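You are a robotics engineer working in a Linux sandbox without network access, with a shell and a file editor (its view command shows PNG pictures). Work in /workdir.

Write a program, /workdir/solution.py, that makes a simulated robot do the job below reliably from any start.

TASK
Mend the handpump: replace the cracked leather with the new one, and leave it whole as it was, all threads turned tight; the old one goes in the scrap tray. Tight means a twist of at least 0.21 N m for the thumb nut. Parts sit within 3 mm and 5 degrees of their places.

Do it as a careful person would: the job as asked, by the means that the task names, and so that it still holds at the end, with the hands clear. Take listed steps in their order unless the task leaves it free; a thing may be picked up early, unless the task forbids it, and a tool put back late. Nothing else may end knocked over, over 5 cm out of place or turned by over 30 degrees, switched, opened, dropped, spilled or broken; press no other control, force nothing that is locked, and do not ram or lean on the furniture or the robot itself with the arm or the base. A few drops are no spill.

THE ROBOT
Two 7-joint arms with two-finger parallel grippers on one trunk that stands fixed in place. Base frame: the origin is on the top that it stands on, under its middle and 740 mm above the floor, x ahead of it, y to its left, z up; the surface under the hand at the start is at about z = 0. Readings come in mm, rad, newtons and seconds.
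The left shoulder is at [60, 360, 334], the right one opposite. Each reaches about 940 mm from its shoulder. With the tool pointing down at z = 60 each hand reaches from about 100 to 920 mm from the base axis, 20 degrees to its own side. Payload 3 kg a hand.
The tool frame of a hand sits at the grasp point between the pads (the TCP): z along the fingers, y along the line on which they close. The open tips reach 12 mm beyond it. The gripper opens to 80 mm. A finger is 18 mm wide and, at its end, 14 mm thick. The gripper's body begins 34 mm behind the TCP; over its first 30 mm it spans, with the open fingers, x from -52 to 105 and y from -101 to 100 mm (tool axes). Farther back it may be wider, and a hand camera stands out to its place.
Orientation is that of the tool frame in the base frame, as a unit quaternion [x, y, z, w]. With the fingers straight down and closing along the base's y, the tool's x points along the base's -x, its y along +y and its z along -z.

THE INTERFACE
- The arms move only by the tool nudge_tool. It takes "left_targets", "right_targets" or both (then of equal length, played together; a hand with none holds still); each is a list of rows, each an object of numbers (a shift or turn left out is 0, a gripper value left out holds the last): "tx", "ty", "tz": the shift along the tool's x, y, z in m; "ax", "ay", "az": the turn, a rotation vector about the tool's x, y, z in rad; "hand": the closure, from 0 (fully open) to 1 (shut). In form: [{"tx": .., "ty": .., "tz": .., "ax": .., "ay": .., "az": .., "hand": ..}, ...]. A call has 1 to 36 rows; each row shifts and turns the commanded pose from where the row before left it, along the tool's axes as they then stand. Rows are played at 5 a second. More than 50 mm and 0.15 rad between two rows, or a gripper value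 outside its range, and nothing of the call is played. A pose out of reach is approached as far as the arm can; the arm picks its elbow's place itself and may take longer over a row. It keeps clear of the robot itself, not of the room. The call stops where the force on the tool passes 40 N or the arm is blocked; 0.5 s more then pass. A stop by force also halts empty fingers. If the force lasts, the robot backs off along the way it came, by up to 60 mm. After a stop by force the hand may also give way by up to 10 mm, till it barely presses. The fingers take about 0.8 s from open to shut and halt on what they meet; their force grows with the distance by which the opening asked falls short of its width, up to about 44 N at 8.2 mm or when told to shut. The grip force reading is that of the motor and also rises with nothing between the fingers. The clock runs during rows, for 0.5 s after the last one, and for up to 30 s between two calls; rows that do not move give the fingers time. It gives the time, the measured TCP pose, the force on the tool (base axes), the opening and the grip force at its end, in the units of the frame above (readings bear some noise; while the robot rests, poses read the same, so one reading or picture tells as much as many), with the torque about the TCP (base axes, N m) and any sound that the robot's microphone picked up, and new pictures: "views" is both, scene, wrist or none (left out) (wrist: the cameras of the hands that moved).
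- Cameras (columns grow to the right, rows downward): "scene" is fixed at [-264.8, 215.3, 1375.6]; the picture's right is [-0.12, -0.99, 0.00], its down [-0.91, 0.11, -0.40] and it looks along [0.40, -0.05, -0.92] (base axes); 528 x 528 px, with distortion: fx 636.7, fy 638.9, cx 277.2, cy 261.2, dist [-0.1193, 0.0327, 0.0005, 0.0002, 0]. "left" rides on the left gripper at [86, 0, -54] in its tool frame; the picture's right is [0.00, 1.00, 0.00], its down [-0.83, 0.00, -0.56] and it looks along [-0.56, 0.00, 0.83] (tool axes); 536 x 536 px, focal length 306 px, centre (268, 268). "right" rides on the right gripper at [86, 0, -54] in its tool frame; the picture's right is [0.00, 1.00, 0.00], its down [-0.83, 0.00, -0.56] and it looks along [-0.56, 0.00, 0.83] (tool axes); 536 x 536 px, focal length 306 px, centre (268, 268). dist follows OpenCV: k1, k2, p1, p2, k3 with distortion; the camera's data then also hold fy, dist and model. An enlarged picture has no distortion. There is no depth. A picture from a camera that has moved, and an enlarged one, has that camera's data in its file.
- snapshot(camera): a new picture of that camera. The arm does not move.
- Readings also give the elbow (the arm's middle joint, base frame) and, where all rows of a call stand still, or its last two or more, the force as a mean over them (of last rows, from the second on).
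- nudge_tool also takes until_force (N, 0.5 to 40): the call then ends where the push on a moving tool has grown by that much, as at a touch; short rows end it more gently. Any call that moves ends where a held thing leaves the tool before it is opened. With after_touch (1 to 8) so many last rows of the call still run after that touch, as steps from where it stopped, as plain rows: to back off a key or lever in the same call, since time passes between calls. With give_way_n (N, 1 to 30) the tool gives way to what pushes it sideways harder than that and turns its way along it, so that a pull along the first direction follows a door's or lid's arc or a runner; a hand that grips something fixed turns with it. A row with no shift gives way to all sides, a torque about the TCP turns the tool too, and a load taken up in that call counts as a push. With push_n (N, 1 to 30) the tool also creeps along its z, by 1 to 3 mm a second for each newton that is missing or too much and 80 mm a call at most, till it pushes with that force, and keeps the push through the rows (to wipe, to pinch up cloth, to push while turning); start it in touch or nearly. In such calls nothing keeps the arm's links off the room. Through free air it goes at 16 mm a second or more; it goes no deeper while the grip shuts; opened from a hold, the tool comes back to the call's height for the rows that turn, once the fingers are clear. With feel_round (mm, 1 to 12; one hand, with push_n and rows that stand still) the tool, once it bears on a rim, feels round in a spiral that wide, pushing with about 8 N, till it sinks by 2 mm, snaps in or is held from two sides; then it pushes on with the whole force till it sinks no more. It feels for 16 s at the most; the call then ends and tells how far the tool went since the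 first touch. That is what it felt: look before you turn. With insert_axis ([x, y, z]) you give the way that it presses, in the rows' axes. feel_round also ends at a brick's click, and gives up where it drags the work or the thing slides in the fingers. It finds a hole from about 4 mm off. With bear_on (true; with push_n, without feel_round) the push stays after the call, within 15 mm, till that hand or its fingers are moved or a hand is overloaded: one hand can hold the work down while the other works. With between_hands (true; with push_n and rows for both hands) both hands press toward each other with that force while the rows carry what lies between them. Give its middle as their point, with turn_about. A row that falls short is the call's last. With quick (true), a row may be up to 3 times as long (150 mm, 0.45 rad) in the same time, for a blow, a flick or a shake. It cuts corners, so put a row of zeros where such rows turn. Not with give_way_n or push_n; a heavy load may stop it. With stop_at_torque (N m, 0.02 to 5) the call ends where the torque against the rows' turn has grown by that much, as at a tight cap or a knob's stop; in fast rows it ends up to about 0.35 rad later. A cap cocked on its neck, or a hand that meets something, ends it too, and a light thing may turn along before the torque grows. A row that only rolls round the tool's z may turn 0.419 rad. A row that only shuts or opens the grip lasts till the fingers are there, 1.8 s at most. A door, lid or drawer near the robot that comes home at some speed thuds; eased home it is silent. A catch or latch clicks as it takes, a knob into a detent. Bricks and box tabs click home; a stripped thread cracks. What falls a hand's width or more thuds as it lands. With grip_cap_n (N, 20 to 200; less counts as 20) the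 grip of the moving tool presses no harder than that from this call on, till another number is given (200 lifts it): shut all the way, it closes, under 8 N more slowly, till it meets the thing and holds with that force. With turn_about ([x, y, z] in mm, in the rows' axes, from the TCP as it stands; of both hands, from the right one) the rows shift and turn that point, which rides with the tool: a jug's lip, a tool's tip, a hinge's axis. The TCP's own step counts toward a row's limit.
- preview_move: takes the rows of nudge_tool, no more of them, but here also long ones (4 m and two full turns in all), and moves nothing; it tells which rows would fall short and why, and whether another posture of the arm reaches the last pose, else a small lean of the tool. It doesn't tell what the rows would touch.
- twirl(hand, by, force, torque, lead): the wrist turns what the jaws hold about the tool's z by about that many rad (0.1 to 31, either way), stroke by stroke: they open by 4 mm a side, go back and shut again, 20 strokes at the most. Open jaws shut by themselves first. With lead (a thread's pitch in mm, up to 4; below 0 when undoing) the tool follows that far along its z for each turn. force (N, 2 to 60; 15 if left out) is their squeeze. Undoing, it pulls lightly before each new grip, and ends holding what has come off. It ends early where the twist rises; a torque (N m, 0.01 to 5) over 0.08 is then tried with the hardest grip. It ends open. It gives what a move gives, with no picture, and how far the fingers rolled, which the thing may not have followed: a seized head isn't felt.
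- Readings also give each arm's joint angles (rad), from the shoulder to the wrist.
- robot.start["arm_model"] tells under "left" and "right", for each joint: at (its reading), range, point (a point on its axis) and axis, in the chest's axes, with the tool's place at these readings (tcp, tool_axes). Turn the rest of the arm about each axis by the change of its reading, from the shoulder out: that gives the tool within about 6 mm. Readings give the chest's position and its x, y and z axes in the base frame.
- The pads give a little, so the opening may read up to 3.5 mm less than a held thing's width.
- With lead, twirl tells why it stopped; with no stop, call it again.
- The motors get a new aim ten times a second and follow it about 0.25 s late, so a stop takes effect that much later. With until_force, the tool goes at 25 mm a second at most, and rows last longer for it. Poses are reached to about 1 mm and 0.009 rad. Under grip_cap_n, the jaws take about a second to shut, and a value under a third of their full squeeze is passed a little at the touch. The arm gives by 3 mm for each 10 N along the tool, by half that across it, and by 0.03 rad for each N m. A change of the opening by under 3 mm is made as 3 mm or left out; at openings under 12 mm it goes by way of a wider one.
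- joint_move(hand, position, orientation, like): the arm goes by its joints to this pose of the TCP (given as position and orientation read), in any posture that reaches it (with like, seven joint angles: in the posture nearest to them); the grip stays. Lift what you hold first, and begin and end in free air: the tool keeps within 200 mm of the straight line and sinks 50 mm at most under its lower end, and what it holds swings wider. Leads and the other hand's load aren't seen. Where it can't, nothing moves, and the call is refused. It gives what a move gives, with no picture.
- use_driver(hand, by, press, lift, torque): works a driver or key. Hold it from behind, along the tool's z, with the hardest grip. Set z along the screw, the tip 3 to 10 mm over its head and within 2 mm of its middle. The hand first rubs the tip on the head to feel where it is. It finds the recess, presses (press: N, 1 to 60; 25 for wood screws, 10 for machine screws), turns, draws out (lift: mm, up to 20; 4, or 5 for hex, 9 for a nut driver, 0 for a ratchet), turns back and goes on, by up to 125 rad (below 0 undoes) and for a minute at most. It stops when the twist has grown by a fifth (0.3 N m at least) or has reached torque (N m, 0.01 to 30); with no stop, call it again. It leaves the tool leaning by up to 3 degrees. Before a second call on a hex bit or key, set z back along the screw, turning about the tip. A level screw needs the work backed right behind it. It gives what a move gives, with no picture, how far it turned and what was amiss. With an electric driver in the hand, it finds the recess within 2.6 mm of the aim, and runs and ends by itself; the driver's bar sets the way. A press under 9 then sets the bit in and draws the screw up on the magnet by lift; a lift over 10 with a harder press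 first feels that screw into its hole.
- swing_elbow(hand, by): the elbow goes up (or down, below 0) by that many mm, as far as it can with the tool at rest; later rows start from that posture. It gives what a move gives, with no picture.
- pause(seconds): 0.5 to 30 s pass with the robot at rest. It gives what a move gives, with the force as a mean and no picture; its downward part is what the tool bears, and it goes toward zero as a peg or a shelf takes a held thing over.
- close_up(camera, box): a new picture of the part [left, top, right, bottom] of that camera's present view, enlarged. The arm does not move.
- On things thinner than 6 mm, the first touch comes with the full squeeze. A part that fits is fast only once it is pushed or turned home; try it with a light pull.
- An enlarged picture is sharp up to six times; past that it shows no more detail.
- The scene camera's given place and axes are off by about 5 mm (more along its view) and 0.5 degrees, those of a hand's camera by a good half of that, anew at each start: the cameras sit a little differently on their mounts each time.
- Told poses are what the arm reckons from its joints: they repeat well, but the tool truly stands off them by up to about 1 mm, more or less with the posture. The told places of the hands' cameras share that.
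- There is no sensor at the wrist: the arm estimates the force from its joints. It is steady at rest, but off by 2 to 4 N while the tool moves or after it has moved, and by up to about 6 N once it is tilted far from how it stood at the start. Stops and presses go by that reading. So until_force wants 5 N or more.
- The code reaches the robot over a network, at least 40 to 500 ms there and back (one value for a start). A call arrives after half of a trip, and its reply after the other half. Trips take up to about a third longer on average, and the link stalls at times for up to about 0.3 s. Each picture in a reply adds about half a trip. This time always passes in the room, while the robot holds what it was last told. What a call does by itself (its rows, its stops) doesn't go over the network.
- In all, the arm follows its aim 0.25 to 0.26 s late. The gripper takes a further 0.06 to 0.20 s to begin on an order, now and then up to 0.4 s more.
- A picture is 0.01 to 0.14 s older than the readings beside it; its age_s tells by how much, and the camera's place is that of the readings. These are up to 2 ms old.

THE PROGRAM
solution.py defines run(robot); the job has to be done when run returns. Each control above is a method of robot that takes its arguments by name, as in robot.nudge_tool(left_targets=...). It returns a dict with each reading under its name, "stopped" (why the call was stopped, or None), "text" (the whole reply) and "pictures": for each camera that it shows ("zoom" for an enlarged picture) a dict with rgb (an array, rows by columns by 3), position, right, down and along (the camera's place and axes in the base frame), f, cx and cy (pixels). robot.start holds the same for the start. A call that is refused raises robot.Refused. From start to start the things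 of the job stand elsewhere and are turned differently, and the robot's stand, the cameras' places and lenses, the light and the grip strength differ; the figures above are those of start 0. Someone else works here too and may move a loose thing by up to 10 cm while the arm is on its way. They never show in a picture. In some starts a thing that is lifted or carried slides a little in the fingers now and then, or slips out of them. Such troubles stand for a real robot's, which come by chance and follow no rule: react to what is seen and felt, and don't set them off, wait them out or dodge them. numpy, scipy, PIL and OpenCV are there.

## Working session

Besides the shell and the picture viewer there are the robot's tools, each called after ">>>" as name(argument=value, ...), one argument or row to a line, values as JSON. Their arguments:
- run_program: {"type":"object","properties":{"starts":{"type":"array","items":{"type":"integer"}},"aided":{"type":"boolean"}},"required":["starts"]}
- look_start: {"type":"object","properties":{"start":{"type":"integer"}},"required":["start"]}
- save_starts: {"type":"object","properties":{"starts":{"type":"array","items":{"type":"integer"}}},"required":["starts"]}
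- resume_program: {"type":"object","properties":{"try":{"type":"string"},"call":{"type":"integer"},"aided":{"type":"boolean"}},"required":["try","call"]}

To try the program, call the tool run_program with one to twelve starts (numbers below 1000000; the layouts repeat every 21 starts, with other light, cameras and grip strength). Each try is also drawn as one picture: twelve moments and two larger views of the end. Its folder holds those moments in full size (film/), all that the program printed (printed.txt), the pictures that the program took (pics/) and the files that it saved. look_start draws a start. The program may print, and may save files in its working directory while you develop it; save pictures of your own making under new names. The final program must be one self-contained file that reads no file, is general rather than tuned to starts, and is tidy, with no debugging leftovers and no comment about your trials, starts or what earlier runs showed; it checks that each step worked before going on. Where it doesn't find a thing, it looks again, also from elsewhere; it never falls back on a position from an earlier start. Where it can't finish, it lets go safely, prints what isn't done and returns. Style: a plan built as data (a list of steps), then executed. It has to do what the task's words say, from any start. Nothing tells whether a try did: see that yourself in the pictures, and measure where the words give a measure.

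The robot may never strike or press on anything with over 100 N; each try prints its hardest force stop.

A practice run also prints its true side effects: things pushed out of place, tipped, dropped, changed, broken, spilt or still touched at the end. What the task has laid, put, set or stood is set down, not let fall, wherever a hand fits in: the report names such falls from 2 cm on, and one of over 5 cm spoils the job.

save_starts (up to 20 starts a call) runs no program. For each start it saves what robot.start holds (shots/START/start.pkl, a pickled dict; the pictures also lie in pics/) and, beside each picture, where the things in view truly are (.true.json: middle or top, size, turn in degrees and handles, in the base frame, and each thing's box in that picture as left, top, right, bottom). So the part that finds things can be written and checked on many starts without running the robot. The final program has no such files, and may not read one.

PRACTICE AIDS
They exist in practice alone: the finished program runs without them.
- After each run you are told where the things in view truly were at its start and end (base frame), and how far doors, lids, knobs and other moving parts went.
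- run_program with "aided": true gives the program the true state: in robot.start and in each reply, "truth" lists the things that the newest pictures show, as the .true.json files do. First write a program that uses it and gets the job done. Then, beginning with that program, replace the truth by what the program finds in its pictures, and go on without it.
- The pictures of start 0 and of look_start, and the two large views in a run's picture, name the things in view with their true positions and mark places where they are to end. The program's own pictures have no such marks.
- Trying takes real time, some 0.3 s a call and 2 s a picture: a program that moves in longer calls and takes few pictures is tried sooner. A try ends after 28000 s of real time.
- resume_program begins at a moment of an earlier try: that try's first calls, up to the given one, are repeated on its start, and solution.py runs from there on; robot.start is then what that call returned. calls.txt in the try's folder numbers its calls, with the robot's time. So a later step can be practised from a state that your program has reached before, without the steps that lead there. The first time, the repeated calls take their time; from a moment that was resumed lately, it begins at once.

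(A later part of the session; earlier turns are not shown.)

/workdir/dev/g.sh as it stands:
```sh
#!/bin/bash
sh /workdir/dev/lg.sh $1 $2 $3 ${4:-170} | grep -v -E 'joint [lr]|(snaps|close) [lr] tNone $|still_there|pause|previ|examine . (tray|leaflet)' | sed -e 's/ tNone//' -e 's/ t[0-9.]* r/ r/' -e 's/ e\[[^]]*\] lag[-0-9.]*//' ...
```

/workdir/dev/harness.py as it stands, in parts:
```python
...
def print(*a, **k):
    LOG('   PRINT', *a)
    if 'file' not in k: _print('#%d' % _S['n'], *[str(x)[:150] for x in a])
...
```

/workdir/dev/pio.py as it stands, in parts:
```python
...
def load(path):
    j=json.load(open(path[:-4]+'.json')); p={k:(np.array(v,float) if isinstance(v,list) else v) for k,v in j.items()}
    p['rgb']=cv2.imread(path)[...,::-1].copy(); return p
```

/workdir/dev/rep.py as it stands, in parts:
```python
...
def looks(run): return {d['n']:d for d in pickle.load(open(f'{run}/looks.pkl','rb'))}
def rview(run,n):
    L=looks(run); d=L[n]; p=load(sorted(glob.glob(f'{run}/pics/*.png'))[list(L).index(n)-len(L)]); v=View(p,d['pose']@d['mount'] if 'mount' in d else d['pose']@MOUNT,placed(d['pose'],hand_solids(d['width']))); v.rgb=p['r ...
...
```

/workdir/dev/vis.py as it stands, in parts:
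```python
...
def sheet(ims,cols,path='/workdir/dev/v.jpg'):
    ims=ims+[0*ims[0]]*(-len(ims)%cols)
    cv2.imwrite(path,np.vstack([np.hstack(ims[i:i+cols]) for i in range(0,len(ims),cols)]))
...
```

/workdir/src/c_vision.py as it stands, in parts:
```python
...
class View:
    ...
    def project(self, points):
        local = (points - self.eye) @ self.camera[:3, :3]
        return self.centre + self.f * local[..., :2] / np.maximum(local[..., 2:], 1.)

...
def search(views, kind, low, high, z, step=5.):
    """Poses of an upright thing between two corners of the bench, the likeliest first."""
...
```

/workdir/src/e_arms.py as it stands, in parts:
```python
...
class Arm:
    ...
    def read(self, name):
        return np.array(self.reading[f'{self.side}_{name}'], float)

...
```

```bash
cd /workdir && grep -n 'TEST DROP of the pump' runs/033_start85/log.txt | head -2; awk '/TEST DROP of the pump/{f=1} f' runs/033_start85/log.txt | grep -v -E 'joint [lr]|(snaps|close) [lr] t[0-9.]* $|still_there|pause|previ|examine . (tray|leaflet|new|left n|right n)' | sed -e 's/  */ /g' -e 's/\[ /[/g' -e 's/ \]/]/g' -e 's/ t[0-9.]* r/ r/' -e 's/ e\[[^]]*\] lag[-0-9.]*//' -e 's/ Tz[-0-9.]*//' | cut -c1-170 | head -75
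```

```text
332:   !! deliver right pump End[186.04 -70.17 186.   -89.92 -55.     0.  ] End[ 300. -420.  112. -120.  -55.    0.] -> TEST DROP of the pump
333:   PRINT lift off the pump: TEST DROP of the pump
 !! deliver right pump End[186.04 -70.17 186. -89.92 -55. 0.] End[300. -420. 112. -120. -55. 0.] -> TEST DROP of the pump
 PRINT lift off the pump: TEST DROP of the pump
 PRINT the jaws do not hold the pump
 PRINT the jaws do not hold the pump
#249 nudge r r2 [185.9 -69.9 262.6 -89.93 -54.91 0.04] F[0.2 -1.9 -1.2] w75.9 g0 
#250 nudge r r10 [185.7 -12.8 342.7 -89.96 -54.8 -0.07] F[0.6 -2.3 -1.7] w75.9 g0 
=== step 6 () after call 250
#254 snaps l tNone brass p[374 -229 52] y-140 t65 
#255 snaps r tNone 
#256 close l tNone 
#257 close r tNone 
#258 close l tNone 
#259 close r tNone 
#260 close l tNone 
#261 close r tNone 
#262 close l tNone 
#263 close r tNone 
#264 close r tNone 
#265 close r tNone 
 > seek leaflet . . -> True [4.5s]
#266 close l tNone 
#267 close r tNone 
 > examine . pump (328.8 -166.4 32.0 y-141.0 t65.3) -> (329.1 -166.8 29.5 y-140.6 t65.2) share 0.76 n 244 [0.5s]
#268 close l tNone 
#269 close r tNone 
 > examine . pump (328.8 -166.4 32.0 y-141.0 t65.4) -> (329.5 -166.6 29.5 y-140.0 t64.8) share 0.79 n 259 [0.4s]
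#270 close l tNone 
#271 close r tNone 
 > examine . pump (328.8 -166.4 32.0 y-141.0 t65.3) -> (329.1 -166.8 29.5 y-140.6 t65.2) share 0.75 n 242 [0.4s]
 > seek pump . . -> True [22.0s]
=== step 6 ('pump',) after call 271
#275 nudge l r1 [300. 360.5 681.4 -179.76 -3.9 -0.34] F[0.1 -0.1 -1.2] w76.2 g0 
 > arrive left pump [0.61 0.85 0.51 1.27 -0.01 1.3 -0.2] [-0.44 -0.25 0.07 2.86 1.22 1.08 -2.53] . -> True [0.4s]
 > start_route pump (329.5 -166.6 29.5 y-140.0 t64.8) . -> left [4.1s]
#281 close l tNone pump le[568 -245 133] y-90 t0 
 > examine . pump (329.5 -166.6 29.5 y-140.0 t64.8) 1.4 -> (328.5 -166.0 29.4 y-140.1 t65.8) share 0.78 n 114 [0.5s]
#282 nudge l r3 [406.4 -251.5 125.9 112.62 -8.49 -21.99] F[-1.3 0.1 0.3] w76.2 g0 
#283 nudge l r11 [384.2 -251.5 75.7 112.62 -8.55 -21.89] F[0.2 -0.9 0.4] w76.2 g0 
 > reach_for left pump (329.5 -166.6 29.5 y-140.0 t64.8) [385.6 -251.03 77.11 112.28 -7.54 -22.73] -> (91.8 0.1 64.3 y-115.9 t124.9) [0.5s]
#284 nudge l r2 [384.3 -251.5 75.6 112.62 -8.55 -21.89] F[-0.2 0.5 0.8] w51.6 g46 
#285 nudge l r9 [384.9 -251.4 102.3 112.76 -8.81 -21.77] F[0.3 -0.9 -6.1] w51.3 g44 
#286 nudge l r2 [385.6 -251.1 118.9 112.11 -7.62 -22.77] F[-0.2 0.9 -7.4] w51.3 g44 
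#287 nudge l r36 [419.8 300.8 186.7 109.96 54.88 -0.09] F[-3. -4.7 -8.2] w51.3 g44 
#288 nudge l r3 [420.5 299.7 144.7 110.06 54.78 -0.03] F[-3.2 -3.7 -7.] w51.3 g44 
#289 snaps l tNone brass p[434 285 117] y-119 t24 thumb n[266 -255 11] y-64 t0 
 fit see_held 1 (420.9 298.1 143.5 y108.4 t2.6) share 0.16 n 16 moved [-1.63 0.12 -1.21]
 > see_held left pump (91.8 0.1 64.3 y-115.9 t124.9) . -> (91.8 0.1 64.3 y-115.9 t124.9) abs (420.4 300.1 32.6 y-119.7 t0.4) [0.4s]
#290 nudge l r1 [419.4 300.2 144.5 109.96 55.09 0.06] F[-3.3 -3.2 -7.1] w51.3 g44 
#291 nudge l r21 [419.3 299.2 128.3 109.89 55.13 0.28] F[-3.8 -2.6 -4.6] w51.3 g44 ['stopped in row 11 (left hand): the force on the tool changed by as much as was asked;
#292 nudge l r13 [419.3 299.5 128.3 110.04 55.12 0.2] F[-3.7 -2.7 -3.6] w51.3 g44 ['stopped in row 3 (left hand): the force on the tool changed by as much as was asked; t
#293 nudge l r2 [419.7 299.8 143.8 110.01 55.03 0.14] F[-3.8 -2.4 -7.6] w51.3 g44 
 !! set_down left pump End[420. 300. 112. 110. 55. -0.] -> the pump did not come to rest
 !! deliver left pump End[385.6 -251.03 77.11 112.28 -7.54 -22.73] End[420. 300. 112. 110. 55. -0.] -> the pump did not come to rest
 PRINT lift off the pump: the pump did not come to rest
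#295 nudge l r36 [385.8 -250.6 171.1 112.21 -7.32 -22.82] F[-0.3 -0.5 -6.8] w51.3 g44 
#296 nudge l r3 [385.6 -251.3 119.6 112.35 -7.51 -22.79] F[-0.7 -0.3 -6.1] w51.3 g43 
#297 snaps l tNone brass p[376 -239 89] y-125 t43 
 fit see_held 1 (386.2 -253.0 122.1 y112.0 t2.7) share 0.14 n 14 moved [-1.81 0.07 2.53]
 > see_held left pump (91.8 0.1 64.3 y-115.9 t124.9) . -> (91.8 0.1 64.3 y-115.9 t124.9) abs (329.3 -166.9 71.9 y-139.8 t65.0) [0.4s]
#298 nudge l r1 [385.5 -251.7 110.3 112.35 -7.51 -22.79] F[0.4 0.6 -6.] w51.3 g44 
#299 nudge l r21 [385.4 -251.4 102.5 112.4 -7.71 -22.91] F[0.1 0.1 -3.6] w51.3 g44 ['stopped in row 8 (left hand): the force on the tool changed by as much as was asked; 
#300 nudge l r17 [386. -251.2 101.4 112.2 -7.74 -23.26] F[-0.6 0.4 -4.7] w51.3 g44 ['stopped in row 6 (left hand): the force on the tool changed by as much as was asked; 
#301 nudge l r2 [385.1 -250.6 118.9 112.1 -7.55 -22.86] F[-1.3 -0.1 -6.7] w51.3 g44 
 !! set_down left pump End[385.6 -251.03 77.11 112.28 -7.54 -22.73] -> the pump did not come to rest
 !! deliver left pump End[420. 300. 112. 110. 55. -0.] End[385.6 -251.03 77.11 112.28 -7.54 -22.73] -> the pump did not come to rest
 PRINT the pump did not come to rest
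#303 nudge l r36 [419.9 301.3 187. 110.26 54.92 -0.06] F[-2.6 -3.4 -6.8] w51.3 g44 
#304 nudge l r3 [419.7 300.8 144.6 110.32 54.88 -0.09] F[-3.2 -2.6 -8.] w51.3 g44 
#305 snaps l tNone brass p[433 286 117] y-118 t22 thumb n[265 -255 11] y-64 t0 
 fit see_held 1 (419.5 299.4 143.0 y109.1 t1.5) share 0.16 n 16 moved [-1.21 0.62 -1.57]
 > see_held left pump (91.8 0.1 64.3 y-115.9 t124.9) . -> (91.8 0.1 64.3 y-115.9 t124.9) abs (419.5 301.0 32.5 y-119.5 t0.3) [0.4s]
#306 nudge l r1 [418.9 301.1 144.3 109.56 55.15 -0.02] F[-3.7 -2.6 -6.8] w51.3 g44 
#307 nudge l r21 [418.8 300.7 128.5 109.64 55.17 0.12] F[-3.4 -3.4 -5.2] w51.3 g44 ['stopped in row 10 (left hand): the force on the tool changed by as much as was asked;
#308 nudge l r13 [418.8 300.2 128.4 109.78 55.16 0.05] F[-3.3 -2.9 -4.6] w51.3 g44 ['stopped in row 4 (left hand): the force on the tool changed by as much as was asked; 
#309 nudge l r2 [419.6 300.4 144.3 109.66 55.05 0.04] F[-2.4 -3.4 -7.7] w51.3 g44 
```

```bash
cd /workdir && for s in 81 83 84 85 86 87 89 90 91; do echo "== $s"; awk '/TEST DROP of the (cracked|new)/{f=1} f' runs/033_start$s/log.txt | grep -E '> examine . (cracked|new)|cracked\[|new lea\[' | sed -e 's/  */ /g' -e 's/.*\(cracked\[[^]]*\] y[-0-9]* t[0-9]*\).*/TRUE \1/' -e 's/.*\(new lea\[[^]]*\] y[-0-9]* t[0-9]*\).*/TRUE \1/' -e 's/> examine . \([cn]\)[a-z]* leather ([^)]*)/\1/' | cut -c1-100 | uniq | head -7; done; ls runs/033_start8[1347]/state_[78]* runs/033_start90/state_7* | tr '\n' ' '
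```

```text
== 81
TRUE cracked[291 84 14] y-68 t140
 c -> (289.0 82.8 18.7 y-68.6 t33.8) share 0.51 n 105 [0.4s]
 c -> (289.5 80.4 22.4 y-68.5 t41.8) share 0.58 n 119 [0.5s]
 c -> (289.1 82.5 19.0 y-68.6 t34.5) share 0.49 n 99 [0.5s]
== 83
TRUE cracked[274 91 14] y-70 t140
 c -> (276.4 93.3 18.1 y-70.3 t41.1) share 0.72 n 144 [0.5s]
 c -> (276.4 93.3 18.2 y-70.3 t41.1) share 0.72 n 144 [0.5s]
 c -> (185.1 24.7 70.0 y-89.4 t0.0) share 0.59 n 55 [0.2s]
 c 1.4 -> (279.1 92.6 16.3 y-70.6 t41.5) share 0.78 n 80 [0.3s]
TRUE cracked[277 86 14] y-69 t140
 c -> (281.4 85.9 20.3 y-69.9 t41.2) share 0.66 n 132 [0.5s]
== 84
TRUE cracked[229 222 41] y-106 t4
 c -> (232.1 223.5 28.7 y73.5 t3.9) share 0.50 n 98 [0.5s]
 c -> (186.0 82.6 70.0 y-90.2 t0.0) share 0.46 n 40 [0.2s]
 c -> (226.6 220.5 0.0 y-108.1 t0.0) share 0.54 n 30 [0.1s]
 c -> (232.0 223.4 28.5 y73.6 t6.7) share 0.49 n 96 [0.5s]
 c -> (186.0 82.6 70.0 y-90.2 t0.0) share 0.46 n 40 [0.2s]
 c -> (226.6 220.5 0.0 y-108.1 t0.0) share 0.59 n 33 [0.1s]
== 85
TRUE cracked[136 4 38] y-146 t11
 c -> (138.8 2.1 28.6 y33.6 t12.3) share 0.54 n 104 [0.4s]
 c -> (460.7 361.9 0.0 y80.6 t0.0) share 0.65 n 11 [0.1s]
 c -> (141.4 130.4 49.4 y83.1 t73.9) share 0.56 n 110 [0.5s]
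 c 1.4 -> (146.2 120.3 55.8 y83.0 t71.0) share 0.35 n 34 [0.2s]
 c -> (187.4 -66.5 70.0 y-90.4 t0.0) share 0.49 n 43 [0.2s]
 c -> (140.5 131.0 37.5 y85.2 t73.4) share 0.58 n 111 [0.4s]
== 86
 c -> (184.6 -21.8 70.0 y-90.3 t0.0) share 0.82 n 131 [0.2s]
 c -> (184.5 -20.9 67.6 y-89.3 t2.0) share 0.60 n 93 [0.4s]
 c -> (185.3 -22.6 66.1 y89.7 t1.5) share 0.90 n 129 [0.2s]
== 87
TRUE cracked[349 94 14] y-51 t3
 c -> (185.7 33.0 70.0 y-90.5 t0.0) share 0.53 n 46 [0.2s]
 c -> (185.7 32.2 69.7 y89.4 t2.0) share 0.51 n 43 [0.2s]
 c -> (185.3 29.0 62.5 y-89.6 t2.4) share 0.54 n 73 [0.2s]
 c -> (185.7 33.0 70.0 y-90.5 t0.0) share 0.53 n 46 [0.2s]
 c -> (184.7 28.4 62.8 y89.7 t7.7) share 0.48 n 67 [0.4s]
 c -> (185.5 31.9 68.9 y-90.5 t0.7) share 0.48 n 39 [0.2s]
== 89
TRUE cracked[305 132 15] y-105 t0
 c -> (303.6 131.3 0.0 y-105.5 t0.0) share 0.70 n 45 [0.2s]
 c -> (136.2 -22.4 70.0 y-89.2 t0.0) share 0.52 n 44 [0.2s]
 c -> (562.0 307.6 0.0 y20.3 t0.0) share 0.27 n 12 [0.2s]
 c -> (303.3 130.9 0.0 y-105.6 t0.0) share 0.67 n 43 [0.2s]
 c -> (304.2 131.4 0.0 y-105.6 t0.0) share 0.60 n 75 [0.1s]
== 90
TRUE cracked[314 183 14] y177 t143
 c -> (137.8 -24.1 70.0 y-88.9 t0.0) share 0.58 n 53 [0.2s]
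 c -> (315.3 176.6 -0.0 y4.8 t0.0) share 0.34 n 22 [0.2s]
 c -> (272.6 222.8 -0.0 y-122.4 t0.0) share 0.31 n 5 [0.1s]
 c 1.4 -> (136.2 -22.7 70.0 y-88.3 t0.0) share 0.54 n 44 [0.1s]
 c -> (137.2 -24.7 70.0 y-88.7 t0.0) share 0.50 n 47 [0.2s]
 c -> (137.1 -24.7 70.0 y-88.7 t0.0) share 0.49 n 46 [0.2s]
== 91
TRUE cracked[339 239 15] y-85 t0
 c -> (339.0 238.7 4.0 y94.1 t0.0) share 0.74 n 103 [0.2s]
 c -> (339.8 238.5 0.0 y-85.8 t0.0) share 0.75 n 101 [0.2s]
 c -> (185.3 34.2 70.0 y-91.1 t0.0) share 0.49 n 45 [0.2s]
runs/033_start81/state_7_322.pkl runs/033_start81/state_7_342.pkl runs/033_start81/state_7_360.pkl runs/033_start81/state_7_374.pkl runs/033_start81/state_7_388.pkl runs/033_start81/state_7_402.pkl runs/033_start81/state_7_416.pkl runs/033_start81/state_7_430.pkl runs/033_start81/state_7_444.pkl runs/033_start81/state_7_458.pkl runs/033_start81/state_7_472.pkl runs/033_start83/state_7_294.pkl runs/033_start83/state_7_314.pkl runs/033_start83/state_7_333.pkl runs/033_start83/state_7_349.pkl runs/033_start83/state_7_365.pkl runs/033_start83/state_7_380.pkl runs/033_start83/state_7_401.pkl runs/033_start83/state_7_417.pkl runs/033_start83/state_7_437.pkl runs/033_start83/state_7_453.pkl runs/033_start83/state_7_472.pkl runs/033_start83/state_7_502.pkl runs/033_start83/state_7_520.pkl runs/033_start83/state_7_535.pkl runs/033_start83/state_7_552.pkl runs/033_start83/state_7_567.pkl runs/033_start83/state_7_585.pkl runs/033_start83/state_7_600.pkl runs/033_start83/state_7_616.pkl runs/033_start83/state_7_632.pkl runs/033_start84/state_7_291.pkl runs/033_start84/state_7_311.pkl runs/033_start84/state_7_335.pkl runs/033_start84/state_7_346.pkl runs/033_start84/state_7_366.pkl runs/033_start84/state_8_402.pkl runs/033_start84/state_8_424.pkl runs/033_start84/state_8_442.pkl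 runs/033_start84/state_8_459.pkl runs/033_start84/state_8_480.pkl runs/033_start84/state_8_494.pkl runs/033_start84/state_8_510.pkl runs/033_start84/state_8_522.pkl runs/033_start84/state_8_534.pkl runs/033_start84/state_8_548.pkl runs/033_start84/state_8_561.pkl runs/033_start84/state_8_573.pkl runs/033_start84/state_8_585.pkl runs/033_start87/state_7_292.pkl runs/033_start87/state_7_312.pkl runs/033_start87/state_7_342.pkl runs/033_start87/state_7_366.pkl runs/033_start87/state_7_390.pkl runs/033_start87/state_7_414.pkl runs/033_start87/state_7_438.pkl runs/033_start87/state_7_463.pkl runs/033_start87/state_7_487.pkl runs/033_start87/state_7_509.pkl runs/033_start87/state_7_533.pkl runs/033_start90/state_7_278.pkl runs/033_start90/state_7_307.pkl runs/033_start90/state_7_324.pkl runs/033_start90/state_7_333.pkl runs/033_start90/state_7_362.pkl runs/033_start90/state_7_385.pkl runs/033_start90/state_7_405.pkl runs/033_start90/state_7_427.pkl runs/033_start90/state_7_449.pkl runs/033_start90/state_7_471.pkl runs/033_start90/state_7_492.pkl runs/033_start90/state_7_512.pkl 
```

```bash
cd /workdir && cat > dev/t52.py <<'EOF'
__name__='x'; exec(open('/workdir/dev/t34.py').read())
import re
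def drops():
    "(run, name, call of first snapshot after the drop, truth)"
    out=[]
    for run in sorted(glob.glob('dev/keep/03*/03*')):
        txt=open(run+'/log.txt').read().split('\n'); L=looks(run); pend=None
        for k,l in enumerate(txt):
            m=re.search(r'PRINT the jaws do not hold the (.*)',l)
            if m: pend=m.group(1)
            m=re.match(r'#(\d+) snaps l',l)
            if m and pend and 'snaps r' in txt[k+1]:
                n=int(m.group(1)); tn={'pump':'brass pump'}.get(pend,'thumb nut' if 'nut' in pend else pend)
                tr=[t for i in range(n,n+14) if i in L for t in L[i]['truth'] or [] if t['name'].startswith(tn) and 'centre' in t]
                if 'nut' in pend: tr=[t for t in tr if all(np.linalg.norm(T[:2,3]-t['centre'][:2])>12 for o,T in L[n]['at'].items() if 'nut' in o and o!=pend)]
                out.append((run,pend,n,tr[0] if tr else None)); pend=None
    return out
if sys.argv[-1]=='list':
    D=drops(); pickle.dump(D,open('dev/drops.pkl','wb'))
    for i,(run,name,n,t) in enumerate(D): print(i,run[-11:],name,n,t and (t['centre'],t['yaw'],t.get('tilt')))
EOF
OMP_NUM_THREADS=1 python3 dev/t52.py list
```

```text
0 032_start60 pump 256 ([249.0, -61.0, 88.0], -70.0, 41)
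1 033_start80 pump 262 ([404.0, 13.0, 52.0], -48.0, 65)
2 033_start80 cracked leather 333 ([325.0, -8.0, 11.0], -121.0, 0)
3 033_start80 new leather 489 ([78.0, -161.0, 11.0], -40.0, 0)
4 033_start80 pump 601 ([254.0, 165.0, 52.0], 46.0, 65)
5 033_start81 right nut 131 ([274.0, -199.0, 13.0], -170.0, 90)
6 033_start81 pump 309 ([324.0, -266.0, 82.0], -144.0, 0)
7 033_start81 cracked leather 347 ([291.0, 84.0, 14.0], -68.0, 140)
8 033_start82 pump 270 ([210.0, 190.0, 54.0], -116.0, 108)
9 033_start83 pump 244 ([355.0, -61.0, 52.0], -126.0, 65)
10 033_start83 cracked leather 320 ([274.0, 91.0, 14.0], -70.0, 140)
11 033_start84 pump 280 ([240.0, -272.0, 82.0], 95.0, 0)
12 033_start84 cracked leather 316 ([229.0, 222.0, 41.0], -106.0, 4)
13 033_start84 new leather 429 ([183.0, -86.0, 14.0], 174.0, 140)
14 033_start85 pump 254 ([374.0, -229.0, 52.0], -140.0, 65)
15 033_start85 cracked leather 363 ([136.0, 4.0, 38.0], -146.0, 11)
16 033_start85 new leather 905 ([279.0, -333.0, 11.0], -55.0, 0)
17 033_start85 pump 984 ([499.0, 252.0, 39.0], 131.0, 115)
18 033_start85 pump 1033 ([497.0, 222.0, 42.0], 175.0, 111)
19 033_start85 pump 1083 ([372.0, 367.0, 78.0], -133.0, 57)
20 033_start86 pump 244 ([350.0, -89.0, 42.0], -10.0, 111)
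21 033_start86 pump 288 ([380.0, 2.0, 42.0], 28.0, 111)
22 033_start86 cracked leather 389 ([186.0, -20.0, 81.0], -90.0, 0)
23 033_start87 pump 246 ([247.0, -47.0, 61.0], -78.0, 96)
24 033_start87 cracked leather 317 ([349.0, 94.0, 14.0], -51.0, 3)
25 033_start88 pump 251 ([304.0, 11.0, 78.0], -74.0, 57)
26 033_start88 cracked leather 328 ([285.0, 123.0, 11.0], -79.0, 0)
27 033_start88 new leather 416 ([240.0, -172.0, 11.0], -92.0, 0)
28 033_start89 pump 281 ([127.0, 140.0, 39.0], -151.0, 114)
29 033_start89 cracked leather 368 ([305.0, 132.0, 15.0], -105.0, 0)
30 033_start90 pump 267 ([275.0, 121.0, 82.0], 158.0, 0)
31 033_start90 cracked leather 313 ([314.0, 183.0, 14.0], 177.0, 143)
32 033_start91 pump 266 ([427.0, 77.0, 78.0], -114.0, 57)
33 033_start91 cracked leather 348 ([339.0, 239.0, 15.0], -85.0, 0)
```

```bash
cd /workdir && cat > dev/t53.py <<'EOF'
__name__='x'; exec(open('/workdir/dev/t34.py').read())
D=pickle.load(open('dev/drops.pkl','rb')); ims=[]
for i in map(int,sys.argv[1:]):
    run,name,n,t=D[i]
    for v in (rview(run,n),rview(run,n+1)):
        c=v.project(np.array(t['centre'])); x,y=np.clip(c-70,0,536-140).astype(int)
        im=cv2.resize(v.rgb[y:y+140,x:x+140,::-1].copy(),None,fx=2,fy=2,interpolation=cv2.INTER_CUBIC); cv2.putText(im,str(i),(4,18),0,.6,(0,0,255),2); ims.append(im)
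sheet(ims,4)
EOF
OMP_NUM_THREADS=1 python3 dev/t53.py 7 12 13 15 24 31 22 8
```

```text
(no output)
```

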